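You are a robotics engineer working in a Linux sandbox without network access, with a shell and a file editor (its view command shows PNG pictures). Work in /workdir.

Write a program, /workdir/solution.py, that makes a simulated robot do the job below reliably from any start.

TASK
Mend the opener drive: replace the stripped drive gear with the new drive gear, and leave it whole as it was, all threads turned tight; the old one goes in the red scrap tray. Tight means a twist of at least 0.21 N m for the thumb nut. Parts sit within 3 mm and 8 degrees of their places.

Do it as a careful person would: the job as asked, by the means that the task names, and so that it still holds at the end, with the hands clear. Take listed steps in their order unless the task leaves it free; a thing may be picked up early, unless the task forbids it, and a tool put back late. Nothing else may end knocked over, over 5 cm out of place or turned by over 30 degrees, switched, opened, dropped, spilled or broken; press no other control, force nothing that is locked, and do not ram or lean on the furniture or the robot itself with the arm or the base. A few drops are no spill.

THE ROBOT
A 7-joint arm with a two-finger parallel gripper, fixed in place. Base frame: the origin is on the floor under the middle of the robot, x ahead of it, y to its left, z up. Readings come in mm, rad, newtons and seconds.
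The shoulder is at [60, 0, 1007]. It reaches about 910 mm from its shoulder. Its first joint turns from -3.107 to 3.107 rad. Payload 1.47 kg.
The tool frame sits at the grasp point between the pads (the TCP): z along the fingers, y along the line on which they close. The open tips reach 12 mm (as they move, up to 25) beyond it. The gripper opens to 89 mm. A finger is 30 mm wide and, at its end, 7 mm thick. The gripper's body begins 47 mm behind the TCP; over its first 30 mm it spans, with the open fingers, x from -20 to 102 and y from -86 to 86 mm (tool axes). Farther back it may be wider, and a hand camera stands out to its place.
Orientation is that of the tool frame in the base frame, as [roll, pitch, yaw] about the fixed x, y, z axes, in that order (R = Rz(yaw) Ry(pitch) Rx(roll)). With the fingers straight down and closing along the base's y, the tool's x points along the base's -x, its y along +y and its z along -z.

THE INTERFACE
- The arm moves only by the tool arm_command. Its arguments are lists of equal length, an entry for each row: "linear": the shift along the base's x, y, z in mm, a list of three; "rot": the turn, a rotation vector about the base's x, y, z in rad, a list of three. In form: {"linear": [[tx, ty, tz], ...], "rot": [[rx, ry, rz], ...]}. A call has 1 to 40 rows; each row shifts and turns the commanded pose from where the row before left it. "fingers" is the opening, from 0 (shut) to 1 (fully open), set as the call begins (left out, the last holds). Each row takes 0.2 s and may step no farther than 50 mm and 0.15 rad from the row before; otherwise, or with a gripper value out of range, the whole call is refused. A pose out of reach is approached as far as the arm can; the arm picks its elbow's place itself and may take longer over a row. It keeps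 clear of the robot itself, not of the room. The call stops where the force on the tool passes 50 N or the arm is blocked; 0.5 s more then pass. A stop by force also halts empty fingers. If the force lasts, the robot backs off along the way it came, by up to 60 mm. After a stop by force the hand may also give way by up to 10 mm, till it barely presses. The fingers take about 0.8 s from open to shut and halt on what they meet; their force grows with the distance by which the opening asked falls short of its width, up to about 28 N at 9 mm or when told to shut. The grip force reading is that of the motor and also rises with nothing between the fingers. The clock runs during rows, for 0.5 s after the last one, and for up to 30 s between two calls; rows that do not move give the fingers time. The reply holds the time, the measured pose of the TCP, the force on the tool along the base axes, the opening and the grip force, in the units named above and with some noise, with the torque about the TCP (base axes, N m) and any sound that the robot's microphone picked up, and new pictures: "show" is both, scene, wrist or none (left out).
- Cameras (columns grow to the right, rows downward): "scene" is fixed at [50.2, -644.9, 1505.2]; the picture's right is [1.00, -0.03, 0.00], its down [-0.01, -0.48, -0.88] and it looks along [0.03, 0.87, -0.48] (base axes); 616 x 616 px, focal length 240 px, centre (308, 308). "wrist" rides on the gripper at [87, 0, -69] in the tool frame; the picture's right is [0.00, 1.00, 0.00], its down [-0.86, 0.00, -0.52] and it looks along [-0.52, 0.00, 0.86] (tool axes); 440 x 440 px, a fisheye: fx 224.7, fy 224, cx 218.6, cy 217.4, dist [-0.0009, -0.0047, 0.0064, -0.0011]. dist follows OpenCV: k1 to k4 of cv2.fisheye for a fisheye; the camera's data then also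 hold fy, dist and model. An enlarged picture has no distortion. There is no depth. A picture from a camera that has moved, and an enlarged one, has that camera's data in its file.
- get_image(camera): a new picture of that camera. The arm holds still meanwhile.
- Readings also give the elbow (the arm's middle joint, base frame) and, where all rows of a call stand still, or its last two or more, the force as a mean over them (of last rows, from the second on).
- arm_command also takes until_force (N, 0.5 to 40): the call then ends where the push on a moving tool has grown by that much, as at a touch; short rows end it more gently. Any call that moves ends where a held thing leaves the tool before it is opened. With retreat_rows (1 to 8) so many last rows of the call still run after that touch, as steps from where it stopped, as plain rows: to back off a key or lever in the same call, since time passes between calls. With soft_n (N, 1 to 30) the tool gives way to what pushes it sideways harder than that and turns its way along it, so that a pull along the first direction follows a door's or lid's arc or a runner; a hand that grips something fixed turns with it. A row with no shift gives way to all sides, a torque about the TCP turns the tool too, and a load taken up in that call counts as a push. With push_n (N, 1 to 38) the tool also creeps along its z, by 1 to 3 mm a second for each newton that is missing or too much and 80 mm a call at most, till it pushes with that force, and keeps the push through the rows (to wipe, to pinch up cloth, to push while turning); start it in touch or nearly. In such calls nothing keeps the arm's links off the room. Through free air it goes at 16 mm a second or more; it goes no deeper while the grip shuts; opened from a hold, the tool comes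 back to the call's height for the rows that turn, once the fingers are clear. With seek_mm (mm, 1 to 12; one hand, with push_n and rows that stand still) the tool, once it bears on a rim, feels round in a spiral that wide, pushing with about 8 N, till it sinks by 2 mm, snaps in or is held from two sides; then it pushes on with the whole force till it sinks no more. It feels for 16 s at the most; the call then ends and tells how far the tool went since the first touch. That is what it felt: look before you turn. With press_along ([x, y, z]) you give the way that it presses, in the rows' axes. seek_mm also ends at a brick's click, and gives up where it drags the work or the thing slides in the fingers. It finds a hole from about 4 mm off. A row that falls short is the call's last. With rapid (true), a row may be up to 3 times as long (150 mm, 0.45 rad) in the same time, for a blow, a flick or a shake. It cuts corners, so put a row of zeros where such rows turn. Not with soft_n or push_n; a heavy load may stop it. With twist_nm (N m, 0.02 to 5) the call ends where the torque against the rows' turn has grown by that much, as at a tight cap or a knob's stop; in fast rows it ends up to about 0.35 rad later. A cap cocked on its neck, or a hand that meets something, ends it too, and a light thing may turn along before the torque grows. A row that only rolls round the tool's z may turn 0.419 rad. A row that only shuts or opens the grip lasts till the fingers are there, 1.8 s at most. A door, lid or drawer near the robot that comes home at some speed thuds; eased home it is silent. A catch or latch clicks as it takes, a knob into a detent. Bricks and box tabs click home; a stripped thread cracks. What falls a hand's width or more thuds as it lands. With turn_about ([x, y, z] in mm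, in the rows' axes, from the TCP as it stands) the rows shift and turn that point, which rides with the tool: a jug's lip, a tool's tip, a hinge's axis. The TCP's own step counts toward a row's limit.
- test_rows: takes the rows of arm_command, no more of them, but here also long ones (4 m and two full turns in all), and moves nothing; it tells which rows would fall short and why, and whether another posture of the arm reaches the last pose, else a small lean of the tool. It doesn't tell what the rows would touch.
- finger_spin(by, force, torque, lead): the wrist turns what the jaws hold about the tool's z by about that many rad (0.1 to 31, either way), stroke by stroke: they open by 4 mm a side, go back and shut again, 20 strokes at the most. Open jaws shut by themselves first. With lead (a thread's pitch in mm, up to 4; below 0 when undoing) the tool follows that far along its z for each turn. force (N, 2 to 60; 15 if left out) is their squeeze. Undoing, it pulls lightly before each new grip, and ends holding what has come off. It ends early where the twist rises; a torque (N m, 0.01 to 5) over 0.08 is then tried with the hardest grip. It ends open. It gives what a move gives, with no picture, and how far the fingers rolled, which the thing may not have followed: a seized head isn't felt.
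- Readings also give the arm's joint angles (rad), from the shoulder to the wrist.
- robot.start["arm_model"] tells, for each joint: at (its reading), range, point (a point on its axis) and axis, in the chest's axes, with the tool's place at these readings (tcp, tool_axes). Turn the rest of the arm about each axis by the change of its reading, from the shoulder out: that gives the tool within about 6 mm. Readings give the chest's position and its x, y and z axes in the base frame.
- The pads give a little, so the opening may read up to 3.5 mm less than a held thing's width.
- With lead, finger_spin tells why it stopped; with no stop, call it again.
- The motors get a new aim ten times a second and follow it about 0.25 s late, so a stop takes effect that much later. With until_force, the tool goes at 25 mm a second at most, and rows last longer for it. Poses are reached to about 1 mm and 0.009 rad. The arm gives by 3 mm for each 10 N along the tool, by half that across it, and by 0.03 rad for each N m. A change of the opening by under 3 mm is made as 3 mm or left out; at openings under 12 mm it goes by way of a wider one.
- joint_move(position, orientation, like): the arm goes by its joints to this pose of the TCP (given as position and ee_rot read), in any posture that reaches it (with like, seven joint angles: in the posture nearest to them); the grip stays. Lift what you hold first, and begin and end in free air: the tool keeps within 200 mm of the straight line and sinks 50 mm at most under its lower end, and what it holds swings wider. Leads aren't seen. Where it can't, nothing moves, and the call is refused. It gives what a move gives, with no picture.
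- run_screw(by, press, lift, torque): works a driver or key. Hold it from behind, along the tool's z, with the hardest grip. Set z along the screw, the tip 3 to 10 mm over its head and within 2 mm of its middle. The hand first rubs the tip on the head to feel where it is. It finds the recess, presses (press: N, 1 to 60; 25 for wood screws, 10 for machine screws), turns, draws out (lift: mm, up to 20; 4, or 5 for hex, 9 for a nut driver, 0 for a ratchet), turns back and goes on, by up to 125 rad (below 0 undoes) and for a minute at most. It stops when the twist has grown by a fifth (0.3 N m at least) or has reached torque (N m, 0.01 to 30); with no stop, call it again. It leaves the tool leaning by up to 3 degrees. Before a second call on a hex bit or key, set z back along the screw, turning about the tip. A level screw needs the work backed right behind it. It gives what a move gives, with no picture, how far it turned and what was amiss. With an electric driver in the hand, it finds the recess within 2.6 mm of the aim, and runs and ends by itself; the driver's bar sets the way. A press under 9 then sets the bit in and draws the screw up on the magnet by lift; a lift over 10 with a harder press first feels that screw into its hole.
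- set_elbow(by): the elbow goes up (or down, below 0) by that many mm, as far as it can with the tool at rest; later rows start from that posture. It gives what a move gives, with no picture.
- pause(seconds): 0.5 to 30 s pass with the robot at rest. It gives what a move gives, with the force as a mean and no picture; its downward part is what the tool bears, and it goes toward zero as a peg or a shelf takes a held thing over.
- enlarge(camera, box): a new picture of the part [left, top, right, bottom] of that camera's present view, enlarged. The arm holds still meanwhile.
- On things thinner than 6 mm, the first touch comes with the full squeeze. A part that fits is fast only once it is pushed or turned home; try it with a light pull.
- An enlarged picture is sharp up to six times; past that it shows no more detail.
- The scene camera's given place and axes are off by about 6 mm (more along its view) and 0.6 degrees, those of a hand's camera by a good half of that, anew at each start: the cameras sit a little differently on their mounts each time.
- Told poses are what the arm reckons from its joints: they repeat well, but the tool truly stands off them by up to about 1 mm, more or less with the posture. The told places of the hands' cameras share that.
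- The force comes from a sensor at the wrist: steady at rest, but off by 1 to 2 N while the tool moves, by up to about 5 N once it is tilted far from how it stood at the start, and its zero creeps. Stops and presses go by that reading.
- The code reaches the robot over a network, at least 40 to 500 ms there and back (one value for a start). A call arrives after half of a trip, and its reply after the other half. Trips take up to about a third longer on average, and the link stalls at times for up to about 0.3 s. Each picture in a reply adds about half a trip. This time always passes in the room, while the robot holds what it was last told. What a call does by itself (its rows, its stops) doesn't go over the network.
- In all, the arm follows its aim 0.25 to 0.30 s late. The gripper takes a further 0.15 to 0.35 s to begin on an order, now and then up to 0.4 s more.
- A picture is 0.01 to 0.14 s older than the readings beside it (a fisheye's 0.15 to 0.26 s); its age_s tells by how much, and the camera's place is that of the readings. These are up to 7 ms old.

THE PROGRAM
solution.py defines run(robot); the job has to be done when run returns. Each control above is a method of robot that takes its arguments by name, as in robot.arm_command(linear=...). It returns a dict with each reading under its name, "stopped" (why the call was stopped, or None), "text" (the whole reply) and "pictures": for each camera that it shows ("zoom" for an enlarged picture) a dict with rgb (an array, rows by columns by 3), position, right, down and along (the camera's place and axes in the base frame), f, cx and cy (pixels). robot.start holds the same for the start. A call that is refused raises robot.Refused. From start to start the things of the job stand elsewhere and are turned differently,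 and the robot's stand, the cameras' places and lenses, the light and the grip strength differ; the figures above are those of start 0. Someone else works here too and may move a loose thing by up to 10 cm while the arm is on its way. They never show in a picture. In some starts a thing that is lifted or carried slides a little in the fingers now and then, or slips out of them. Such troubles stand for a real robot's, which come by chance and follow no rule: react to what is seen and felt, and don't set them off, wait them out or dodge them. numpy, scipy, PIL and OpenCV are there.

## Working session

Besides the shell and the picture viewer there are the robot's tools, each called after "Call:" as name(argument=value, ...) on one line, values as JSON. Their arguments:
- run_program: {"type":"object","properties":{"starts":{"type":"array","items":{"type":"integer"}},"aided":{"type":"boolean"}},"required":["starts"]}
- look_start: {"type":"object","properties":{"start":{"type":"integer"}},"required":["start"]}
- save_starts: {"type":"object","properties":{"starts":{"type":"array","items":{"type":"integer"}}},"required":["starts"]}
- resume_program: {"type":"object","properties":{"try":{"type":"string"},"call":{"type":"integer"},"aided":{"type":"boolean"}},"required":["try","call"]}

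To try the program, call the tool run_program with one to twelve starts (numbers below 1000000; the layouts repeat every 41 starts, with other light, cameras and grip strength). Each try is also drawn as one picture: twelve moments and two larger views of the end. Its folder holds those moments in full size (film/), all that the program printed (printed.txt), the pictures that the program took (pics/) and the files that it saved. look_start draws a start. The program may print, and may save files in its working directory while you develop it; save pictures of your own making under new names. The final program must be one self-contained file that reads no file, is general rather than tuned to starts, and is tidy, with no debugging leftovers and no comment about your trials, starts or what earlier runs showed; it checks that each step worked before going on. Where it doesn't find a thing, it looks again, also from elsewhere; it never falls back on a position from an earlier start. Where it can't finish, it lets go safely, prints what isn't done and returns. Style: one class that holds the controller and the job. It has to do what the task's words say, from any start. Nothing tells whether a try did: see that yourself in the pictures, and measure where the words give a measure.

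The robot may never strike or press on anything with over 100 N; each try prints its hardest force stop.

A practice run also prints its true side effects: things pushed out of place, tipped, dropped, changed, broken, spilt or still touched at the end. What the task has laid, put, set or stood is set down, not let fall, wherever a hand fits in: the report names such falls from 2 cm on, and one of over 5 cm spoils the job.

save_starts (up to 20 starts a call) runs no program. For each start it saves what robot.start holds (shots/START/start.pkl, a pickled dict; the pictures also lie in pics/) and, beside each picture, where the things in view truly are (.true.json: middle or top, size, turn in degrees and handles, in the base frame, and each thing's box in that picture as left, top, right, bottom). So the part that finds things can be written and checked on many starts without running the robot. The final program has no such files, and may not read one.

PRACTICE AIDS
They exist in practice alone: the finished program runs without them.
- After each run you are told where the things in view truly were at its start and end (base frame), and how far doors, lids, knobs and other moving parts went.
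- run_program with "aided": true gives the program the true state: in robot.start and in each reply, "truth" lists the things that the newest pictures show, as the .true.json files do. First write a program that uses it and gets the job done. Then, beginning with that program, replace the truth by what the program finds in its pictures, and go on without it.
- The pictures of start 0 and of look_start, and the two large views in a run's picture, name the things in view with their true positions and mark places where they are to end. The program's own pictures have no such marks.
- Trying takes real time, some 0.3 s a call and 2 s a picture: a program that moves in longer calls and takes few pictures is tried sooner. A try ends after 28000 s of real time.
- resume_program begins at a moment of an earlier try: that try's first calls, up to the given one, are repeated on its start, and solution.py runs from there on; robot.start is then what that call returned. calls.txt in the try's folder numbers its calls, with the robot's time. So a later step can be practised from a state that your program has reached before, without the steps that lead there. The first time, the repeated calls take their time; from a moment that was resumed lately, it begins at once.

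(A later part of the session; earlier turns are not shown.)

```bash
            mask[np.hypot(columns - picture['cx'], rows - picture['cy']) > 1.05 * picture['f']] = 1
        rgb[mask > 0] = np.nan
    r, g, b = np.moveaxis(rgb, -1, 0)
    view.channels = {'light': np.log((r + g + b) / 3 + 15), 'warm': (r - b) / (r + b + 20), 'red': (r - g) / (r + g + 20)}
    return view


def read(view, channel, pixels):
    """The channel's values at these pixels; NaN where the picture shows nothing."""
    flat = pixels.reshape(-1, 2).astype(np.float32)
    rows = np.resize(flat, (len(flat) // 1024 + 1, 1024, 2))
    values = cv2.remap(view.channels[channel], rows, None, cv2.INTER_LINEAR, borderValue=np.nan)
    return values.ravel()[:len(flat)].reshape(pixels.shape[:-1])


def placed(points, foot, axes):
    """A thing's points in the base frame, for one pose or many."""
    return points @ np.swapaxes(axes, -1, -2) + foot[..., None, :]


def placed_outline(view, line, foot, axes):
    points, normals = placed(line.points, foot, axes), line.normals @ np.swapaxes(axes, -1, -2)
    if line.wall:
        facing = ((view.eye - points) * normals).sum(-1, keepdims=True) > 0
        points = points - facing * line.wall * axes[..., None, :, 2]
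    return points, normals


def seen_mean(values):
    """The mean over the last axis; it counts for less where under half of the values are seen."""
    return np.nansum(values, -1) / np.maximum(np.isfinite(values).sum(-1), values.shape[-1] / 2)


def likeness(view, lines, feet, axes, tints=()):
    """How well the outlines and colours show at each of many poses, from 0 to 1."""
    scores = []
    for line in lines:
        points, normals = placed_outline(view, line, feet, axes)
        inner, outer = (read(view, line.channel, project(view, points + side * line.gap * normals)) for side in (-1, 1))
        rise = np.tanh((outer - inner) / line.step)
        scores.append(seen_mean(rise if line.signed else np.abs(rise)))
    score = np.prod(np.clip(scores, 0, 1), 0) ** (1 / len(lines))
    for channel, points, value, tolerance in tints:
        off = (read(view, channel, project(view, placed(points, feet, axes))) - value) / tolerance
        score = score * seen_mean(1 / (1 + off ** 6))
    return score


def search(view, shape, centre, half):
    """The likeliest places of a shape that stands level at the centre's height, within half of it."""
    feet = centre + grid(span(half, shape.stride), span(half, shape.stride), [0])
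    for channel, points, value, tolerance in shape.tints:
        probes = points[::len(points) // 4]
        off = np.abs(read(view, channel, project(view, feet[:, None] + probes)) - value)
        feet = feet[(off < 1.3 * tolerance).sum(1) >= (1 if shape.radius > 40 else 3)]
    if not len(feet):
        return []
    yaws = np.arange(0, shape.period, 0.1) if shape.radius > 40 else [0.0]
    scores = np.array([likeness(view, shape.rough, feet, turned(Z * yaw), shape.tints) for yaw in yaws])
    best, places = scores.max(0), []
    while len(places) < 3 and best.max() > 0:
        k = np.argmax(best)
        places.append(Record(score=best[k], foot=feet[k], axes=turned(Z * yaws[np.argmax(scores[:, k])])))
        best[np.linalg.norm(feet - feet[k], axis=1) < shape.radius] = 0
    return places


def find_edges(view, line, foot, axes, reach):
    """Looks for an outline's edge up to reach mm to both sides of it. Gives the points (in the thing's
    frame) whose edge shows, the edge's pixels, its normals in mm per pixel and how many points are in view."""
    points, normals = placed_outline(view, line, foot, axes)
    pixels = project(view, points)
    along = project(view, points + 0.1 * np.cross(axes[:, 2], normals)) - pixels
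    across = along[:, ::-1] * [1, -1] / (np.linalg.norm(along, axis=1, keepdims=True) + 1e-12)
    across *= np.sign((across * (project(view, points + 0.1 * normals) - pixels)).sum(1, keepdims=True))
    size = np.linalg.norm(points - view.eye, axis=1).mean() / view.lens['f']
    half = np.ceil(max(reach / size, 1.5))
    offsets = span(half + 2, 0.5)
    profile = read(view, line.channel, pixels[:, None] + offsets[:, None] * across[:, None])
    rise = (profile[:, 6:] - profile[:, :-6]) / line.step
    visible = np.isfinite(rise).all(1)
    rise, offsets = np.nan_to_num(rise if line.signed else np.abs(rise)), offsets[3:-3]
    best = np.argmax((rise * np.exp(-0.5 * (offsets / half) ** 2))[:, 1:-1], 1) + 1
    before, peak, after = (rise[np.arange(len(best)), best + k] for k in (-1, 0, 1))
    shift = offsets[best] + 0.25 * np.clip((before - after) / np.minimum(before - 2 * peak + after, -1e-9), -2, 2)
    good = visible & (peak > 0.4) & (peak >= before) & (peak >= after)
    return Record(view=view, points=((points - foot) @ axes)[good], pixels=(pixels + shift[:, None] * across)[good],
                  across=across[good] * size, visible=visible.sum())


def misfits(found, foot, axes):
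    """How far, in mm, the found edges lie from where this pose would put them."""
    return np.concatenate([((project(edges.view, placed(edges.points, foot, axes)) - edges.pixels) * edges.across).sum(1)
                           for edges in found])


def adjust(errors_of, values, guess, slack, scale):
    """Least squares that pays little heed to errors over scale and holds the values within slack of the guess."""
    for _ in range(8):
        errors = errors_of(values)
        slopes = np.stack([(errors_of(values + step) - errors) * 1e3 for step in np.diag(slack) * 1e-3])
        weighted = slopes * 4 / (1 + (errors / scale) ** 2)
        pull = weighted @ errors + (values - guess) / slack
        values = values - slack * np.linalg.solve(weighted @ slopes.T + np.eye(len(values)), pull)
    return values


def moved(shape, place, values):
    """The pose after a shift of the part's top, a tilt about it and a turn about the part's own axis."""
    axes = turned(values[..., 3:5] @ [X, Y]) @ place.axes @ turned(values[..., 5:] * Z)
    return place.foot + values[..., :3] + (place.axes[:, 2] - axes[..., 2]) * shape.height, axes


def fit_part(view, shape, pose_of, guess, slack):
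    """Fits a part's edges. pose_of(values) gives its foot and axes, the last value being its turn about its
    own axis. Gives the pose, with the share of the edges that fit it as its score."""
    def refit(values, lines, reach, centre, room):
        found = [find_edges(view, line, *pose_of(values), reach) for line in lines]
        return found, adjust(lambda trial: misfits(found, *pose_of(trial)), values, centre, room, reach / 3)

    values, reaches = np.array(guess, float), (1.2 * shape.stride, 0.6 * shape.stride, 0.8, 0.6)
    if shape.teeth:
        for reach in reaches[:3]:
            _, values = refit(values, shape.exact[:1], reach, values, 0.04 * slack)
        foot, axes = pose_of(values)
        turns = span(0.5, 1 / 12) * TAU / shape.teeth
        values[-1] += turns[np.argmax(likeness(view, shape.exact[1:2], foot, axes @ turned(np.outer(turns, Z))))]
        reaches = (1.0, 0.7, 0.5)
    for reach in reaches:
        found, values = refit(values, shape.exact, reach, np.append(guess[:-1], values[-1]), slack)
    foot, axes = pose_of(values)
    expected = max(sum(edges.visible for edges in found), 0.4 * sum(len(line.points) for line in shape.exact))
    return Record(foot=foot, axes=axes, score=(np.abs(misfits(found, foot, axes)) < 0.3).sum() / expected)


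def best_fit(view, shape, pose_of, tried, slack, lines):
    """The best of the fits that start from the expected pose and from the likeliest of the tried ones."""
    scores = likeness(view, lines, *pose_of(tried))
    starts = [np.zeros(6)]
    for _ in range(5):
        starts.append(tried[np.argmax(scores)])
        scores[(np.abs(tried - starts[-1]) < [3, 3, 3, 0.1, 0.1, 0.1]).all(1)] = 0
    return max((fit_part(view, shape, pose_of, start, np.array(slack)) for start in starts), key=lambda fit: fit.score)


def along_slot(view, place):
    """A drive gear's axes with x along the dark line that marks its slot; that lies between two teeth."""
    turns = np.arange(16) * TAU / 32
    line = grid(np.r_[-22:-15, 16:23], [0], [21])
    left, middle, right = (read(view, 'light', project(view, placed(line + Y * y, place.foot, place.axes @ turned(np.outer(turns, Z)))))
                           for y in (-2.5, 0, 2.5))
    return place.axes @ turned(Z * turns[np.argmax(np.nansum(np.clip(np.minimum(left, right) - middle, 0, 0.5), 1))])


class Mechanic:
    """Drives the arm, keeps track of where the parts are, and does the job.

    InterruptedError means that a part left the fingers, RuntimeError that the job can't go on."""

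    def __init__(self, robot):
        self.robot, self.reply = robot, robot.start
        self.aim, self.aim_tool = self.tcp, self.tool   # the commanded pose
        self.at_rest = True
        self.mount = np.zeros(6)                        # the measured error of the hand camera's told place
        self.origin, self.bearing = np.zeros(3), 0.0    # the drive's frame
        self.places = {}                                # foot and axes of each thing that is not in the hand
        self.mounted = set()                            # the parts that are on the shaft
        self.held, self.hold = None, None               # the part in the hand, and its pose in the tool frame
        self.taken = []                                 # points where something unknown was in the way

    # ------------------------------------------------------------ the arm

    @property
    def tcp(self):
        return np.array(self.reply['position'])

    @property
    def tool(self):
        return Rotation.from_euler('xyz', self.reply['ee_rot']).as_matrix()

    @property
    def force(self):
        return np.array(self.reply['force'])

    @property
    def wrist(self):
        return self.reply['joint angles'][6]

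    def at(self, u, v, height):
        """A point of the drive's frame in the base frame."""
        return self.origin + turned(Z * self.bearing) @ [u, v, height]

    def angles(self, tool):
        """Heading, pitch and roll, the heading within the half turns to either side of the wrist's middle."""
        heading, pitch, roll = Rotation.from_matrix(tool @ FINGERS_DOWN).as_euler('ZYX')
        middle = self.bearing - TAU / 4
        return np.array([middle + wrap(heading - middle), -pitch, roll])

    def send(self, shifts, turns, **options):
        """Runs rows and keeps track of the commanded pose. Tells whether they were stopped."""
        self.reply = self.robot.arm_command(linear=np.array(shifts).tolist(), rot=np.array(turns).tolist(), **options)
        self.at_rest = False
        stop, total = self.reply['stopped'] or '', np.sum(shifts, 0)
        if "row's line" in stop:
            self.aim = self.aim + total * ((self.tcp - self.aim) @ total) / max(total @ total, 1e-9)
        elif stop or 'out of reach' in self.reply['text']:
            self.aim, self.aim_tool = self.tcp, self.tool
        else:
            self.aim = self.aim + total
            for turn in turns:
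                self.aim_tool = turned(turn) @ self.aim_tool
        if self.held and ('left the tool' in stop or self.reply['grip_width'] < SHAPES[self.held].width - 8):
            raise InterruptedError
        return bool(stop)

    def glide(self, tcp, tool, step, **options):
        """Moves straight to a pose, drawing in where the way leaves the arm's reach. Tells whether it was stopped."""
        start, end = np.append(self.aim, self.angles(self.aim_tool)), np.append(tcp, self.angles(tool))
        count = int(max(np.linalg.norm((end - start)[:3]) / step, np.linalg.norm((end - start)[3:]) / 0.13)) + 1
        points, tools = [self.aim], [self.aim_tool]
        for pose in np.linspace(start, end, count + 1)[1:]:
            point, axes = pose[:3], tool_axes(*pose[3:])
            while not in_reach(point, axes):
                point = point - level(bearing_of(point - SHOULDER))
            points.append(point)
            tools.append(axes)
        shifts, turns = np.diff(points, axis=0), [turn_between(*pair) for pair in zip(tools, tools[1:])]
        return any(self.send(shifts[k:k + 40], turns[k:k + 40], **options) for k in range(0, count, 40))

    def settle(self):
        """In free air, brings the tracked command back near the measured pose. Tells whether it had strayed."""
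        shift, turn = self.aim - self.tcp, turn_between(self.tool, self.aim_tool)
        self.aim, self.aim_tool = self.tcp + np.clip(shift, -0.6, 0.6), turned(np.clip(turn, -0.006, 0.006)) @ self.tool
        return np.abs(shift).max() > 0.9 or np.abs(turn).max() > 0.009

    def go(self, tcp, tool=None, step=25, **options):
        """Moves to a pose in free air. With until_force, tells whether it touched something on the way."""
        tool = self.aim_tool if tool is None else tool
        for _ in range(2):
            if self.glide(tcp, tool, step, **options):
                if 'until_force' not in options:
                    raise RuntimeError('the arm ran into something')
                return True
            if not self.settle():
                break
        return False

    def shift(self, by, wait=0):
        """A short move from the commanded pose, for a hand that is under load."""
        self.send([by] + [0 * Z] * wait, [0 * Z] * (wait + 1))

    def feel(self, height, force, step=2):
        """Moves up or down by that much. Tells whether it was stopped by that force."""
        return self.glide(self.aim + Z * height, self.aim_tool, step, until_force=force)

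    def roll(self, angle, rise=0.0, step=0.3, wait=0, **options):
        """Turns the upright hand about its own axis, counterclockwise from above. Tells whether it was stopped."""
        count = int(abs(angle) / step) + 1
        return self.send([Z * rise / count] * count + [0 * Z] * wait,
                         [-self.aim_tool[:, 2] * angle / count] * count + [0 * Z] * wait, **options)

    def swing(self, angle, rise=0.0, **options):
        """Turns the hand about the shaft, however it leans. Tells whether it was stopped."""
        count = int(abs(angle) / 0.14) + 1
        arms = turned(np.outer(np.linspace(0, angle, count + 1), Z)) @ (self.aim - self.origin)
        return self.send(np.diff(arms, axis=0) + Z * rise / count, [Z * angle / count] * count, **options)

    def travel_height(self):
        """The TCP's height at which the fingers and what they hold pass over the drive."""
        return self.origin[2] + CLEAR_HEIGHT + max(self.hold.foot[2] if self.held else 0, 27)

    def rise(self, step=12):
        if self.aim[2] < self.travel_height() - 2:
            self.go(np.append(self.aim[:2], self.travel_height()), step=step)

    def travel(self, tcp, tool, **options):
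        """Goes up if need be, and across to the pose or to above it."""
        self.rise()
        self.go(np.append(tcp[:2], max(tcp[2], self.travel_height())), tool, 20 if self.held else 30, **options)

    def open_jaws(self, opening):
        self.held = None
        self.send([0 * Z], [0 * Z], fingers=opening / FULL_OPENING)

    def close_jaws(self, name):
        """Grips; tells whether the jaws stopped at the part's width."""
        self.send([0 * Z], [0 * Z], fingers=0.0)
        return -4.5 < self.reply['grip_width'] - SHAPES[name].width < 2.5

    def pause(self, seconds=0.5):
        self.reply, self.at_rest = self.robot.pause(seconds=seconds), True

    # ------------------------------------------------------------ seeing

    def look(self, point=None, radius=0.0):
        """A picture of the hand's camera; given a point, enlarged to show that far round it."""
        if not self.at_rest:
            self.pause()
        if point is None:
            picture = self.robot.get_image(camera='wrist')['pictures']['wrist']
        else:
            start = self.robot.start
            start_tool = Rotation.from_euler('xyz', start['ee_rot']).as_matrix()
            camera = remount(Record(lens=start['pictures']['wrist'], tool=start_tool), self.mount)
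            point_then = start['position'] + start_tool @ (point - self.tcp) @ self.tool if False else \
                start['position'] + start_tool @ self.tool.T @ (point - self.tcp)
            size = camera.lens['rgb'].shape[0]
            half = int(np.clip(camera.lens['f'] * np.arctan(radius / np.linalg.norm(point_then - camera.eye)), size / 12 + 1, size / 3))
            x, y = np.clip(project(camera, point_then), half, size - half).astype(int).tolist()
            picture = self.robot.enlarge(camera='wrist', box=[x - half, y - half, x + half, y + half])['pictures']['zoom']
        return make_view(picture, self.tcp, self.tool, self.mount, self.reply['grip_width'])

    def jump(self, tcp, heading):
        """Goes by the joints to a pose high over the bench, with the elbow up and the wrist unwound."""
        tool = tool_axes(heading)
        while not in_reach(tcp, tool):
            tcp = tcp - level(bearing_of(tcp - SHOULDER))
        posture = [bearing_of(tcp - SHOULDER), 0.3, 0, 1.4, 0, 1.4, wrist_angle(tcp, heading)]
        try:
            self.reply = self.robot.joint_move(position=tcp.tolist(), like=[float(angle) for angle in posture],
                                               orientation=Rotation.from_matrix(tool).as_euler('xyz').tolist())
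            self.aim, self.aim_tool, self.at_rest = tcp, tool, False
            self.settle()
        except self.robot.Refused:
            self.go(tcp, tool)

    def drive_in(self, views, least):
        """Takes the drive's frame from the view that shows the drive best; tells whether one does."""
        found = [place for view in views for place in search(view, DRIVE, SHOULDER * [1, 1, 0] + Z * BENCH_HEIGHT, 760)
                 if np.linalg.norm((place.foot - SHOULDER)[:2]) < 780]
        place = max(found, key=lambda place: place.score, default=None)
        if place is None or place.score < least:
            return False
        square = bearing_of(place.foot - SHOULDER) - TAU / 4
        self.origin, self.bearing = place.foot, square + wrap(bearing_of(place.axes[:, 0]) - square, TAU / 2)
        return True

    def find_drive(self):
        """Finds the drive in the first pictures or by looking round, and measures it."""
        pictures = self.robot.start['pictures']
        views = [make_view(pictures['scene'], self.tcp, self.tool, self.mount),
                 make_view(pictures['wrist'], self.tcp, self.tool, self.mount, self.reply['grip_width'])]
        ahead = bearing_of(self.tcp - SHOULDER)
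        for turn in (None, 0.0, -0.7, 0.7, -1.4, 1.4):
            if turn is not None:
                self.bearing = ahead + turn - TAU / 4
                self.jump(SHOULDER + level(ahead + turn) * 450 + Z * 120, self.bearing)
                views = [self.look()]
            if self.drive_in(views, 0.35):
                self.jump(self.at(0, -60, SURVEY_HEIGHT + 20), self.bearing)
                if self.drive_in([self.look()], 0.45) and self.calibrate():
                    self.mounted = set(STACK)
                    self.places = {name: self.seat(name) for name in STACK}
                    return
        raise RuntimeError('the drive was not found')

    def calibrate(self):
        """Looks at the drive from all round, and fits its frame together with the error of the camera's mount."""
        views = []
        for u, v, height, turn, pitch, roll in (
                (0, -60, 265, 0, 0, 0), (0, 0, 220, 0, 0, 0), (0, 0, 162, 0, 0, 0), (-30, 0, 185, 0, 0.35, 0),
                (30, 0, 195, 0, -0.35, 0), (0, -30, 195, -1.6, 0, 0.3), (0, 0, 162, -1.6, 0, 0),
                (30, 0, 195, -1.6, 0, -0.3), (0, 0, 162, -3.14, 0, 0), (0, -40, 220, -3.14, 0, 0)):
            self.go(self.at(u, v, height), tool_axes(self.bearing + turn, pitch, roll), fingers=1.0)
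            views.append(self.look(self.at(0, 0, 105), 68))

        def errors_of(trial):
            for view in views:
                remount(view, trial[:6])
            return misfits(found, trial[6:9], turned(Z * trial[9]))

        values = guess = np.r_[np.zeros(6), self.origin, self.bearing]
        slack = np.array([4, 4, 4, 0.01, 0.01, 0.01, 10, 10, 10, 0.1])
        for reach, lines in ((9, 1), (4, 1), (1.5, 1), (1, 2), (0.7, 2)):
            found = [find_edges(remount(view, values[:6]), line, values[6:9], turned(Z * values[9]), reach)
                     for view in views for line in DRIVE.exact[:lines]]
            values = adjust(errors_of, values, guess, slack, reach / 3)
        if (np.abs(errors_of(values)) < 0.4).sum() < 0.4 * max(sum(edges.visible for edges in found), 1000):
            self.go(self.at(0, -60, SURVEY_HEIGHT), tool_axes(self.bearing))
            return False
        self.mount, self.origin, self.bearing = values[:6], values[6:9], values[9]
        return True

    def seat(self, name):
        return Record(foot=self.at(0, 0, SHAPES[name].seat), axes=turned(Z * self.bearing))

    def inspect(self, name, place):
        """Measures a loose part near where it seems to be, in an enlarged picture. None if it isn't there."""
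        shape = SHAPES[name]
        top = place.foot + place.axes[:, 2] * shape.height
        view = self.look(top - Z * shape.height / 3, shape.radius + 14)
        ray = (top - view.eye) / (top - view.eye)[2]
        sideways, tilts = span(3 * shape.stride, shape.stride), span(0.3, 0.15)
        tried = grid(sideways, sideways, span(16, 8), tilts, tilts, [0])
        tried[:, :3] = tried[:, :3] * [1, 1, 0] + tried[:, 2:3] * ray
        fit = best_fit(view, shape, lambda values: moved(shape, place, values), tried, [6, 6, 8, 0.2, 0.2, 0.3], shape.rough)
        if fit.score < 0.42 or likeness(view, shape.rough, fit.foot, fit.axes, shape.tints) < 0.4:
            return None
        drop = self.origin[2] - fit.foot[2]
        if abs(drop) < 3 and tilt_of(fit.axes) < 0.06:
            flat = Record(foot=fit.foot + drop * ray, axes=turned(Z * bearing_of(fit.axes[:, 0])))
            fit = fit_part(view, shape, lambda values: moved(shape, flat, values), np.zeros(6), np.array([6, 6, 0.4, 1e-3, 1e-3, 0.3]))
        if name in ('old', 'new'):
            fit.axes = along_slot(view, fit)
        return fit if fit.foot[2] > self.origin[2] - 6 else None

    def sight(self, name, centre, half, heights=(0,)):
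        """Searches the bench round a point from where the hand is. Notes the thing's place; tells whether it was found."""
        shape, last = SHAPES[name], self.places.get(name)
        centre = np.append(centre[:2], self.origin[2])
        view = self.look(centre, half) if half < 200 else self.look()
        found = search(view, shape, centre, half)
        for height in heights[1:]:
            found += search(view, shape, self.at(0, 0, height), 90)
        for place in sorted(found, key=lambda place: -place.score)[:4]:
            if place.score > (0.6 if name == 'tray' else 0.4):
                place = place if name == 'tray' else self.inspect(name, place)
                if place is not None:
                    self.note(name, place, last)
                    return True
        return False

    def note(self, name, place, last):
        """Notes a thing's place, turned by its symmetry to be as near as can be to how it last stood."""
        if last is not None:
            turn = bearing_of(last.axes[:, 0]) - bearing_of(place.axes[:, 0])
            round_part = name == 'bush'
            place.axes = place.axes @ turned(Z * (turn if round_part else turn - wrap(turn, SHAPES[name].period)))
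        self.places[name] = place

    def locate(self, name, fallen=False):
        """Finds a loose thing: where it was last, or else anywhere round the drive."""
        heights = (0, 30, 65, 100) if fallen else (0,)
        if name in self.places:
            foot = self.places[name].foot
            opening = FULL_OPENING if name == 'tray' else SHAPES[name].width + FINGER_PLAY
            self.travel(np.append(foot[:2], self.origin[2] + (230 if name == 'tray' else 0)), tool_axes(self.bearing),
                        fingers=opening / FULL_OPENING)
            if self.sight(name, foot, 150 if name == 'tray' else 110, heights):
                return
        for u, v, turn in ((100, -60, -3.14), (0, -60, 0), (-140, -70, -3.14), (0, 30, -1.57), (140, 20, -3.14),
                           (-100, -130, -1.57), (180, -110, 0), (-200, 0, 0)):
            self.travel(self.at(u, v, SURVEY_HEIGHT), tool_axes(self.bearing + turn), fingers=1.0)
            if self.sight(name, self.tcp, 300, heights):
                return
        raise RuntimeError(f'the {SHAPES[name].label} was not found')

    def notice_moves(self):
        """Takes a picture and notes the loose things that it plainly shows elsewhere. Tells whether there are any."""
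        view, moves = self.look(), False
        for name, last in list(self.places.items()):
            if name not in self.mounted and name != 'old':
                found = search(view, SHAPES[name], np.append(last.foot[:2], self.origin[2]), 120)
                stayed = any(place.score > 0.45 and np.linalg.norm(place.foot - last.foot) < 10 for place in found)
                if found and found[0].score > (0.65 if name == 'tray' else 0.82) and not stayed:
                    self.note(name, found[0], last)
                    moves = True
        return moves

    def on_shaft(self, name):
        """Looks for a part on the shaft, at its seat or higher. Gives its place, or None."""
        shape, seat = SHAPES[name], self.seat(name)
        self.travel(self.origin, tool_axes(self.bearing), fingers=1.0)
        view = self.look(self.at(0, 0, (shape.seat + SHAFT_TIP) / 2 + 5), shape.radius + 12 + (SHAFT_TIP - shape.seat) / 4)
        tilts = span(0.1, 0.1)
        tried = grid([0], [0], np.arange(-2, SHAFT_TIP + 2 - shape.seat), tilts, tilts, [0])
        fit = best_fit(view, shape, lambda values: moved(shape, seat, values), tried, [0.4, 0.4, 5, 0.03, 0.03, 0.3], shape.rough + shape.exact[:1])
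        return fit if fit.score > 0.3 and np.linalg.norm((fit.foot - self.origin)[:2]) < 3 else None

    def measure_hold(self):
        """Measures how the part sits between the fingers. Tells whether it could be made out."""
        shape, hold = SHAPES[self.held], self.hold
        view = self.look(self.tcp + self.tool @ (hold.foot + hold.axes[:, 2] * shape.height / 2), min(shape.radius + 13, 50))

        def pose_of(values):
            foot, axes = moved(shape, hold, values)
            return view.tcp + foot @ view.tool.T, view.tool @ axes

        tried = grid(span(10, 1), [-hold.foot[1]], np.arange(-4, 11, 2), [0], span(0.42, 0.07), [0])
        slack = [8, 1, 8, 0.02, 0.3, 0.3 if shape.teeth else 0.02]
        fit = best_fit(view, shape, pose_of, tried, slack, shape.rough + shape.exact[:1])
        if fit.score > 0.42:
            self.hold = Record(foot=view.tool.T @ (fit.foot - view.tcp), axes=view.tool.T @ fit.axes)
        return fit.score > 0.42

    # ------------------------------------------------------------ planning

    def obstacles(self, without, above):
        """Points on the upper sides of all that is known to stand higher than that."""
        bodies = [placed(SHAPES[name].body, place.foot, place.axes) for name, place in self.places.items() if name != without]
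        points = np.vstack(bodies + self.taken + [placed(DRIVE.body, self.origin, turned(Z * self.bearing))])
        return points[points[:, 2] > above + 1.5]

    def awkwardness(self, tcps, heading, tool, opening, obstacles):
        """What speaks against each of these poses: little room, reach, the wrist's turn, a camera at the bench's back."""
        room = hand_clearance(tcps, tool, opening, obstacles)
        back = (tcps + tool[:, 0] * 100 - self.origin) @ level(self.bearing + TAU / 4)
        lifted = tcps * [1, 1, 0] + Z * (self.origin[2] + CLEAR_HEIGHT + 35)
        possible = in_reach(tcps, tool) & in_reach(lifted, tool) & (np.abs(wrist_angle(tcps, heading)) < 2.25)
        return np.maximum(10 - room, 0) + 4 * np.maximum(3 - room, 0) + 0.08 * np.maximum(back - 90, 0) + 1000 * ~possible

    def grasp(self, name, place, heading, lean):
        """The tool's pose that grips a part."""
        shape, up = SHAPES[name], place.axes[:, 2]
        tool = turned(np.cross(Z, up)) @ tool_axes(heading, lean)
        tips = place.foot + up * (shape.tips + 15 * abs(np.sin(lean)))
        return tips - tool[:, 2] * tip_reach(shape.width), tool

    def plan_grasp(self, name):
        """The heading and lean with which a loose part is best gripped."""
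        shape, place = SHAPES[name], self.places[name]
        yaw, obstacles, options = bearing_of(place.axes[:, 0]), self.obstacles(name, place.foot[2]), []
        liked = self.bearing if name in ('old', 'new', 'nut') else yaw
        for heading in liked + np.arange(0, TAU, TAU / 2 if name == 'bracket' else TAU / 32):
            for lean in (0.0, -0.15, 0.15, -0.28, 0.28, -0.4, 0.4):
                tcp, tool = self.grasp(name, place, heading, lean)
                cost = self.awkwardness(tcp[None], heading, tool, shape.width + FINGER_PLAY, obstacles)[0]
                options.append((cost + 60 * abs(lean) + abs(wrap(heading - liked)), heading, lean))
        cost, heading, lean = min(options)
        if cost > 1000:
            raise RuntimeError(f'the {shape.label} lies out of reach')
        return heading, lean

    def hold_pitch(self):
        """The tool's pitch at which the held part is level."""
        return np.arctan(self.hold.axes[0, 2] / self.hold.axes[2, 2])

    def carrying(self, foot, heading, lean=0.0):
        """The tool's pose that puts the held part's foot there (or at each of many places), level but for the lean."""
        tool = tool_axes(heading, self.hold_pitch() + lean)
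        return foot - tool @ self.hold.foot, tool

    def crowding(self, name, feet, heading, obstacles):
        """What speaks against a part's standing at each of these places: its neighbours and its distance from the drive."""
        x, y, _ = np.moveaxis(np.abs((obstacles - feet[:, None]) @ turned(Z * heading)), -1, 0)
        room = (np.maximum(x - 63, y - 18) if name == 'bracket' else np.hypot(x, y) - SHAPES[name].radius).min(1)
        return 0.5 * np.maximum(26 - room, 0) + 10 * np.maximum(8 - room, 0) + 0.02 * np.linalg.norm(feet - self.at(-40, -60, 0), axis=1)

    def bench_spots(self, name, heading):
        """Places on the bench before and beside the drive at which a part, turned that way, is well within its edges."""
        ends = np.abs(level(heading - self.bearing)[:2]) * (45 if name == 'bracket' else 0)
        spots = grid(np.arange(-140, 206 - ends[0], 7), np.arange(-145 + ends[1], 41 - ends[1], 7), [0])
        return placed(spots, self.origin, turned(Z * self.bearing))

    def plan_spot(self, in_tray):
        """Where, with which heading and with which lean the held part is best set down."""
        name, options = self.held, []
        obstacles = self.obstacles(name, self.origin[2] + TRAY_FLOOR * in_tray)
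        if 'bracket' in self.mounted:
            feet = self.bench_spots('bracket', self.bearing)
            kept = feet[np.argmin(self.crowding('bracket', feet, self.bearing, obstacles) + 0.05 * (feet @ -level(self.bearing)))]
            obstacles = np.vstack([obstacles, placed(SHAPES['bracket'].body, kept, turned(Z * self.bearing))])
        for turn in (0.0, -TAU / 4, -TAU / 2):
            heading = self.bearing + turn
            if in_tray:
                feet = placed(grid(span(18, 6), span(18, 6), [TRAY_FLOOR]), self.places['tray'].foot, self.places['tray'].axes)
            else:
                feet = self.bench_spots(name, heading)
            crowding = self.crowding(name, feet, heading, obstacles)
            feet, crowding = feet[np.argsort(crowding)[:300]], np.sort(crowding)[:300]
            for lean in (0.0, -0.15, -0.3) if in_tray else (0.0,):
                tcps, tool = self.carrying(feet, heading, lean)
                costs = crowding + self.awkwardness(tcps, heading, tool, SHAPES[name].width + FINGER_PLAY, obstacles)
                options.append((costs.min() + 60 * abs(lean) + 2 * abs(turn), feet[np.argmin(costs)], heading, lean))
        cost, foot, heading, lean = min(options, key=lambda option: option[0])
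        if cost > 1000:
            raise RuntimeError(f'there is no place within reach for the {SHAPES[name].label}')
        return foot, heading, lean

    def fitting_heading(self):
        """The heading, easy for the wrist, at which the held part is turned as it was on the drive."""
        if self.held == 'nut':
            return self.stroke_heading(-WRIST_SWING)
        period = SHAPES[self.held].period
        heading = self.bearing - bearing_of((self.carrying(self.origin, 0.0)[1] @ self.hold.axes)[:, 0])
        headings = heading + period * np.array(sorted(range(-8, 9), key=abs))
        return headings[np.argmax(np.abs(wrist_angle(self.origin, headings)) < 2.1)]

    def stroke_heading(self, wrist):
        """The heading over the shaft at which the last joint stands at that angle."""
        return bearing_of(self.origin - SHOULDER) - TAU / 2 - wrist

    # ------------------------------------------------------------ handling

    def take_hold(self, name):
        """Notes that the part is now in the hand, where the jaws have centred it."""
        place = self.places.pop(name)
        self.mounted.discard(name)
        self.held = name
        self.hold = Record(foot=self.tool.T @ (place.foot - self.tcp) * [1, 0, 1], axes=self.tool.T @ place.axes)

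    def held_place(self):
        return Record(foot=self.tcp + self.tool @ self.hold.foot, axes=self.tool @ self.hold.axes)

    def held_height(self):
        return self.held_place().foot[2] - self.origin[2]

    def release(self):
        name = self.held
        self.places[name] = self.held_place()
        self.open_jaws(SHAPES[name].width + FINGER_PLAY)
        self.rise(step=20)

    def pick(self, name):
        """Grips a part, on the shaft or wherever it was just seen, and lifts it. Tells whether it is in the hand."""
        shape, loose = SHAPES[name], name not in self.mounted
        if name == 'nut' and not loose:
            return self.unscrew()
        heading, lean = self.plan_grasp(name) if loose else (bearing_of(self.places[name].axes[:, 0]), 0.0)
        tcp, tool = self.grasp(name, self.places[name], heading, lean)
        self.travel(tcp, tool, fingers=(shape.width + FINGER_PLAY) / FULL_OPENING)
        if loose:
            self.go(tcp + Z * 50, tool, step=20)
            last, place = self.places[name], self.inspect(name, self.places[name])
            if place is None:
                return False
            self.note(name, place, last)
            heading += (name == 'bracket') * wrap(bearing_of(place.axes[:, 0]) - heading, TAU / 2)
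            tcp, tool = self.grasp(name, place, heading, lean)
        if self.go(tcp, tool, step=5, until_force=8) and self.tcp[2] > tcp[2] + 2.5:
            return False
        if not self.close_jaws(name):
            self.open_jaws(shape.width + FINGER_PLAY)
            return False
        self.take_hold(name)
        self.rise(step=6)
        return True

    def set_down(self, in_tray=False):
        """Stands the held part on a free spot of the bench, or in the tray."""
        foot, heading, lean = self.plan_spot(in_tray)
        for _ in range(6):
            self.travel(*self.carrying(foot, heading, lean))
            if not self.notice_moves():
                self.go(*self.carrying(foot + Z * 50, heading, lean), step=15)
                touched = self.go(*self.carrying(foot + Z * 12, heading, lean), step=5, until_force=6)
                if not touched:
                    touched = self.feel(-20, 3, step=1.5)
                if touched and self.held_place().foot[2] < foot[2] + 7 + 35 * abs(lean):
                    return self.release()
                self.taken.append(foot + slab(40, 40, 40))
            foot, heading, lean = self.plan_spot(in_tray)
        raise RuntimeError(f'no free place was found for the {SHAPES[self.held].label}')

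    def slide_on(self, seat):
        """Lowers the held part along the shaft to that height, easing it free where it binds. Tells whether it got there."""
        free = self.force
        for attempt in range(9):
            self.feel(seat - 3 - self.held_height(), 10 + 1.5 * attempt)
            if self.held_height() < seat + 1.4:
                return True
            if self.held_height() > SHAFT_TIP - 0.5:
                return False
            push = (self.force - free) * [1, 1, 0]
            self.shift(Z * 2)
            if self.held == 'new' and self.held_height() < seat + 9 and attempt:
                self.swing(0.1 * attempt * (-1) ** attempt)
            elif np.linalg.norm(push) > 2.5:
                self.shift(0.8 * push / np.linalg.norm(push))
            else:
                self.shift(level(2.4 * attempt) * (0.8 + 0.1 * attempt))
        return False

    def put_on(self):
        """Puts the held part on the shaft. Tells whether it is seated, the nut whether it is tight."""
        name = self.held
        for _ in range(3):
            hover = self.at(0, 0, CLEAR_HEIGHT)
            self.travel(*self.carrying(hover, self.fitting_heading()))
            if not self.measure_hold() or abs(self.hold_pitch()) > 0.2:
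                break
            self.go(*self.carrying(hover - Z * 5, self.fitting_heading()), step=8)
            if self.slide_on(SHAPES[name].seat + (THREAD_LENGTH if name == 'nut' else 0)):
                tight = self.screw_on() if name == 'nut' else self.release()
                self.mounted.add(name)
                place = self.on_shaft(name)
                seated = place is None or place.foot[2] < self.seat(name).foot[2] + 2.2
                self.places[name] = self.seat(name) if seated else place
                return seated and (tight or name != 'nut')
            self.rise(step=6)
        self.set_down()
        return False

    def regrip_nut(self, height, wrist):
        """Opens, turns the wrist to that angle and grips the nut, whose foot is at that height, squarely."""
        shape = SHAPES['nut']
        self.open_jaws(shape.width + FINGER_PLAY)
        self.roll(self.wrist - wrist, step=0.4)
        self.settle()
        self.go(*self.grasp('nut', Record(foot=self.at(0, 0, height), axes=np.eye(3)), self.angles(self.aim_tool)[0], 0.0), step=6)
        idle = self.reply
        if not self.close_jaws('nut'):
            self.open_jaws(shape.width + FINGER_PLAY)
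            raise InterruptedError
        return idle

    def unscrew(self):
        """Turns the nut off, stroke by stroke under a light pull, and lifts it. Tells whether it came off."""
        shape = SHAPES['nut']
        height = self.places['nut'].foot[2] - self.origin[2]
        self.travel(self.origin, tool_axes(self.stroke_heading(WRIST_SWING)), fingers=1.0)
        for _ in range(18):
            idle = self.regrip_nut(height, WRIST_SWING)
            self.places['nut'] = Record(foot=self.at(0, 0, height), axes=np.eye(3))
            self.take_hold('nut')
            self.shift(Z * 1.3)
            angle = self.wrist + WRIST_SWING
            self.roll(angle, angle * THREAD_PITCH / TAU)
            height = min(height + angle * THREAD_PITCH / TAU, shape.seat + THREAD_LENGTH + 0.5)
            self.shift(Z * 1.5, wait=2)
            if self.force[2] - idle['force'][2] > -2.5 and not self.feel(6, 6):
                self.rise(step=5)
                return True
            self.shift(-Z * 2.8)
        self.mounted.add('nut')
        self.release()
        return False

    def screw_on(self):
        """Runs the held nut down from the shaft's tip and tightens it. Tells whether it became tight."""
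        shape = SHAPES['nut']
        height, tight = shape.seat + THREAD_LENGTH, False
        self.shift(Z * (self.tcp[2] - 1.2 - self.aim[2]))
        self.swing(self.wrist - WRIST_SWING, -2 * WRIST_SWING * THREAD_PITCH / TAU, twist_nm=0.13)
        height -= (self.wrist + WRIST_SWING) * THREAD_PITCH / TAU
        for _ in range(18):
            self.shift(Z * 1.2)
            idle = self.regrip_nut(height, -WRIST_SWING)
            self.shift(-Z * 1.2)
            start = self.wrist
            stopped = self.roll(start - WRIST_SWING, (start - WRIST_SWING) * THREAD_PITCH / TAU, step=0.2, twist_nm=0.13)
            height = max(height - (self.wrist - start) * THREAD_PITCH / TAU, shape.seat)
            if stopped and self.tighten(idle['torque'][2]):
                tight = True
                break
        self.open_jaws(shape.width + FINGER_PLAY)
        self.rise()
        return tight

    def tighten(self, zero):
        """Turns on in small steps, reading the twist at rest. Tells whether it got high enough."""
        twists = []
        while len(twists) < 14 and self.wrist < WRIST_SWING + 0.45:
            self.roll(-0.03, wait=2)
            twists.append(self.reply['torque'][2] - zero)
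            if twists[-1] > TWIST_AIM:
                return True
        return np.sum(np.array(twists) > TWIST_ENOUGH) >= 2

    def recover(self, name):
        """Finds a part that has left the fingers: on the shaft, or wherever it fell."""
        if self.held:
            self.places[name] = self.held_place()
        near_shaft = np.linalg.norm((self.tcp - self.origin)[:2]) < 25
        self.open_jaws(SHAPES[name].width + FINGER_PLAY)
        self.pause(2.0)
        self.mounted.discard(name)
        self.places.setdefault(name, self.seat(name))
        place = self.on_shaft(name) if near_shaft else None
        if place is None:
            self.locate(name, fallen=True)
        else:
            self.places[name] = place
            self.mounted.add(name)

    # ------------------------------------------------------------ the job

    def on_bench(self, name):
        place = self.places[name]
        return abs(place.foot[2] - self.origin[2]) < 3 and tilt_of(place.axes) < 0.06

    def park(self):
        self.set_down()
        return True

    def scrap(self):
        """Stands the held gear in the tray. Tells whether it is then seen to be in it."""
        self.set_down(in_tray=True)
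        self.locate('tray')
        tray = self.places['tray']
        if not self.sight('old', tray.foot, 90):
            self.locate('old')
        return np.abs((self.places['old'].foot - tray.foot) @ tray.axes)[:2].max() < 40

    def bring(self, name, deliver):
        """Picks a part and delivers it, trying again where either fails or the part slips."""
        seen = False
        for _ in range(7):
            try:
                if name not in self.mounted and not seen:
                    self.locate(name, fallen=True)
                seen = False
                if not self.pick(name):
                    if name in self.mounted:
                        raise InterruptedError
                    continue
                self.measure_hold()
                if deliver != self.park and abs(self.hold_pitch()) > 0.2:
                    self.set_down()
                elif deliver():
                    return
            except InterruptedError:
                self.recover(name)
                seen = True
                if deliver == self.park and self.on_bench(name):
                    return
        raise RuntimeError(f'the {SHAPES[name].label} could not be brought to its place')

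    def steps(self):
        """The job, as (what it is, what does it, its arguments)."""
        return ([('find the drive', self.find_drive, ())]
                + [(f'find the {SHAPES[name].label}', self.locate, (name,)) for name in ('new', 'tray')]
                + [(f'take off the {SHAPES[name].label}', self.bring, (name, self.park)) for name in STACK[:-1]]
                + [('look at the scrap tray', self.locate, ('tray',)), ('scrap the stripped gear', self.bring, ('old', self.scrap))]
                + [(f'fit the {SHAPES[name].label}', self.bring, (name, self.put_on)) for name in ('new',) + STACK[-2::-1]])

    def withdraw(self):
        """Sets down what is still held and takes the open hand clear."""
        try:
            if self.held:
                self.set_down()
        except (RuntimeError, InterruptedError):
            if self.held and self.reply['grip_width'] > 10:
                self.feel(-max(self.held_height(), 0) - 5, 4, step=4)
            self.open_jaws(FULL_OPENING)
        if self.places:
            self.travel(self.at(0, -90, SURVEY_HEIGHT), tool_axes(self.bearing), fingers=1.0)

    def mend(self):
        steps = self.steps()
        try:
            while steps:
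                _, action, arguments = steps[0]
                action(*arguments)
                steps.pop(0)
        except (RuntimeError, self.robot.Refused) as trouble:
            print(f'Stopped: {trouble}. Not done: {", ".join(step[0] for step in steps)}.')
        else:
            print('The drive is mended and the stripped gear is in the scrap tray.')
        try:
            self.withdraw()
        except (RuntimeError, InterruptedError, self.robot.Refused):
            print('The hand could not be taken all the way clear.')


def run(robot):
    Mechanic(robot).mend()
EOF
python - <<'EOF'
s=open('/workdir/main.py').read()
s=s.replace("""            point_then = start['position'] + start_tool @ (point - self.tcp) @ self.tool if False else \\
                start['position'] + start_tool @ self.tool.T @ (point - self.tcp)
""","""            point_then = start['position'] + start_tool @ self.tool.T @ (point - self.tcp)
""")
open('/workdir/main.py','w').write(s)
EOF
sed -i 's/^from vis import \*/from main import */' dv.py
sed -i 's/placed(v,l,\*pose)\[0\]/placed_outline(v,l,*pose)[0]/; s/x,d\[.w.\])/x[:6],d["w"])/' dv.py
cat > t11.py <<'EOF'
from dv import *
import json
for s in list(range(31))+list(range(41,61)):
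    S=pickle.load(open(f'shots/{s}/start.pkl','rb'))
    J=json.load(open(f'shots/{s}/pics/000_scene.true.json')); J=J if isinstance(J,list) else J.get('things',J)
    b=[t for t in J if t['name']=='shaft bracket'][0]; out=[]
    for cam in('scene','wrist'):
        v=make_view(S['pictures'][cam],np.array(S['position']),Rotation.from_euler('xyz',S['ee_rot']).as_matrix(),np.zeros(6),S['grip_width'] if cam=='wrist' else None)
        t0=time.time(); P=[p for p in search(v,DRIVE,np.array([60,0,740.]),760) if np.linalg.norm((p.foot-SHOULDER)[:2])<780]
        out.append(' '.join('%.2f(%d,%d)'%(p.score,np.linalg.norm((p.foot-b['centre'])[:2]),np.degrees(wrap(bearing_of(p.axes[:,0])-np.radians(b['yaw']),np.pi))) for p in P[:2]).ljust(30)+'%.1fs'%(time.time()-t0))
    print(s,*out)
EOF
python t11.py
```

```text
0 0.50(34,-3) 0.11(120,-14)     0.8s 0.60(4,2) 0.04(95,19)         0.5s
1 0.61(14,-4) 0.17(1056,-9)     8.1s 0.55(2,1) 0.07(434,7)         1.1s
2 0.83(7,2) 0.17(1055,2)        1.1s 0.26(30,50) 0.07(434,2)       0.4s
3 0.59(23,-3) 0.18(1037,-3)     6.0s 0.66(3,-3) 0.14(163,-3)       0.9s
4 0.71(12,2)                    2.3s 0.60(8,2) 0.04(93,31)         0.4s
5 0.81(3,-3) 0.21(1173,-89)     12.4s 0.78(7,2) 0.17(109,-8)        1.0s
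6 0.49(18,2) 0.04(104,42)       0.6s 0.61(7,-3) 0.06(99,13)        0.7s
7 0.85(7,2) 0.05(642,-14)       0.9s 0.30(16,8) 0.11(214,85)       2.5s
8 0.82(6,-3) 0.24(1049,-89)     19.9s 0.09(696,-20) 0.08(376,-20)   7.9s
9 0.74(2,2) 0.22(1279,-83)      4.4s 0.64(6,2) 0.09(181,36)        0.6s
10 0.85(7,2) 0.18(1156,-83)      4.5s 0.76(3,2) 0.29(160,8)         3.4s
11 0.60(14,2) 0.22(1197,-77)     0.5s 0.66(1,-3) 0.04(182,67)       0.6s
12 0.85(9,2) 0.23(1026,-71)      4.3s 0.68(3,-3)                    0.5s
13 0.83(10,2) 0.21(993,-71)      5.5s 0.68(8,2) 0.08(101,13)        0.4s
14 0.80(7,2) 0.21(1218,-8)       4.7s 0.67(7,2) 0.05(98,36)         0.7s
15 0.42(22,1) 0.10(1005,1)       2.5s 0.73(4,-4) 0.13(134,-67)      0.3s
16 0.80(10,2) 0.22(968,-71)      6.9s 0.52(4,-3) 0.10(190,8)        6.2s
17 0.75(8,2) 0.17(1235,-83)      5.3s 0.36(28,13) 0.04(431,-3)      0.3s
18 0.61(8,1) 0.05(199,-61)       1.0s 0.51(5,1) 0.02(290,-78)       0.4s
19 0.83(5,2) 0.16(1316,85)       3.1s 0.65(5,-3) 0.06(103,19)       0.3s
20 0.58(12,-4) 0.08(92,41)       1.0s 0.79(4,1)                     0.2s
21 0.59(20,-4) 0.08(130,53)      1.3s 0.27(75,-49) 0.05(234,7)      0.5s
22 0.70(14,-3) 0.20(1039,-3)     3.9s 0.68(6,2)                     0.6s
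23 0.87(5,2)                     0.8s 0.08(722,-14) 0.04(261,36)    1.5s
24 0.36(28,1) 0.02(779,-26)      1.1s                               0.0s
25 0.52(55,2) 0.05(264,8)        1.1s 0.59(7,2) 0.06(98,13)         0.6s
26 0.74(11,-3) 0.16(96,8)        2.3s 0.76(3,2) 0.12(204,13)        3.7s
27 0.81(3,2) 0.18(1270,-77)      4.6s 0.68(3,-3) 0.04(99,31)        0.4s
28 0.82(5,-3) 0.13(1103,-3)      3.4s 0.67(7,-3) 0.04(95,19)        0.4s
29 0.80(7,2) 0.22(1268,-54)      3.2s 0.63(3,2) 0.08(100,25)        0.5s
30 0.82(2,2) 0.07(101,2)         0.3s 0.72(6,-3)                    0.5s
41 0.84(10,-3) 0.23(1051,-71)    6.5s 0.11(177,-77) 0.07(372,-8)    0.4s
42 0.63(2,-4) 0.12(194,1)        10.2s 0.68(8,1) 0.15(442,7)         7.9s
43 0.82(5,-3)                    3.8s 0.63(7,2) 0.12(97,2)          0.3s
44 0.74(7,2) 0.08(990,-3)        1.5s 0.81(7,2) 0.08(172,-3)        0.7s
45 0.66(18,-3) 0.10(105,-8)      5.1s 0.37(5,-8) 0.10(226,36)       6.9s
46 0.80(7,2) 0.20(1055,2)        3.2s 0.67(1,2) 0.11(154,19)        1.4s
47 0.38(4,-3)                    7.0s 0.67(8,2) 0.12(92,25)         1.8s
48 0.83(6,2) 0.25(979,-71)       5.5s 0.52(7,2) 0.09(142,-14)       0.7s
49 0.80(6,2) 0.20(992,-77)       15.9s 0.71(2,-3) 0.05(104,8)        0.5s
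50 0.81(10,2) 0.20(1222,-77)     6.2s 0.65(6,2) 0.13(96,13)         0.7s
51 0.83(4,2) 0.23(1190,-89)      6.7s 0.65(5,-3)                    3.5s
52 0.84(7,2) 0.28(1041,2)        34.6s 0.70(5,-3) 0.10(243,13)       5.6s
53 0.61(12,2) 0.09(99,25)        0.4s 0.70(11,2)                    0.5s
54 0.82(2,2) 0.26(1223,-49)      40.7s 0.46(6,2) 0.05(249,-8)        0.2s
55 0.77(2,2) 0.27(939,-83)       5.9s 0.03(701,36) 0.01(627,-37)    0.2s
56 0.58(16,1) 0.15(1043,7)       2.7s 0.61(2,-4) 0.06(100,-15)      0.9s
57 0.73(4,2) 0.24(1127,-89)      7.8s 0.43(38,8) 0.04(437,-3)       0.5s
58 0.85(4,2) 0.15(984,-3)        2.2s 0.71(3,2) 0.09(188,-3)        0.7s
59 0.33(20,1) 0.13(1117,81)      3.6s 0.64(4,1) 0.13(436,1)         7.8s
60 0.87(5,2) 0.26(1399,-83)      5.8s 0.78(5,-3) 0.13(102,13)       5.9s
```

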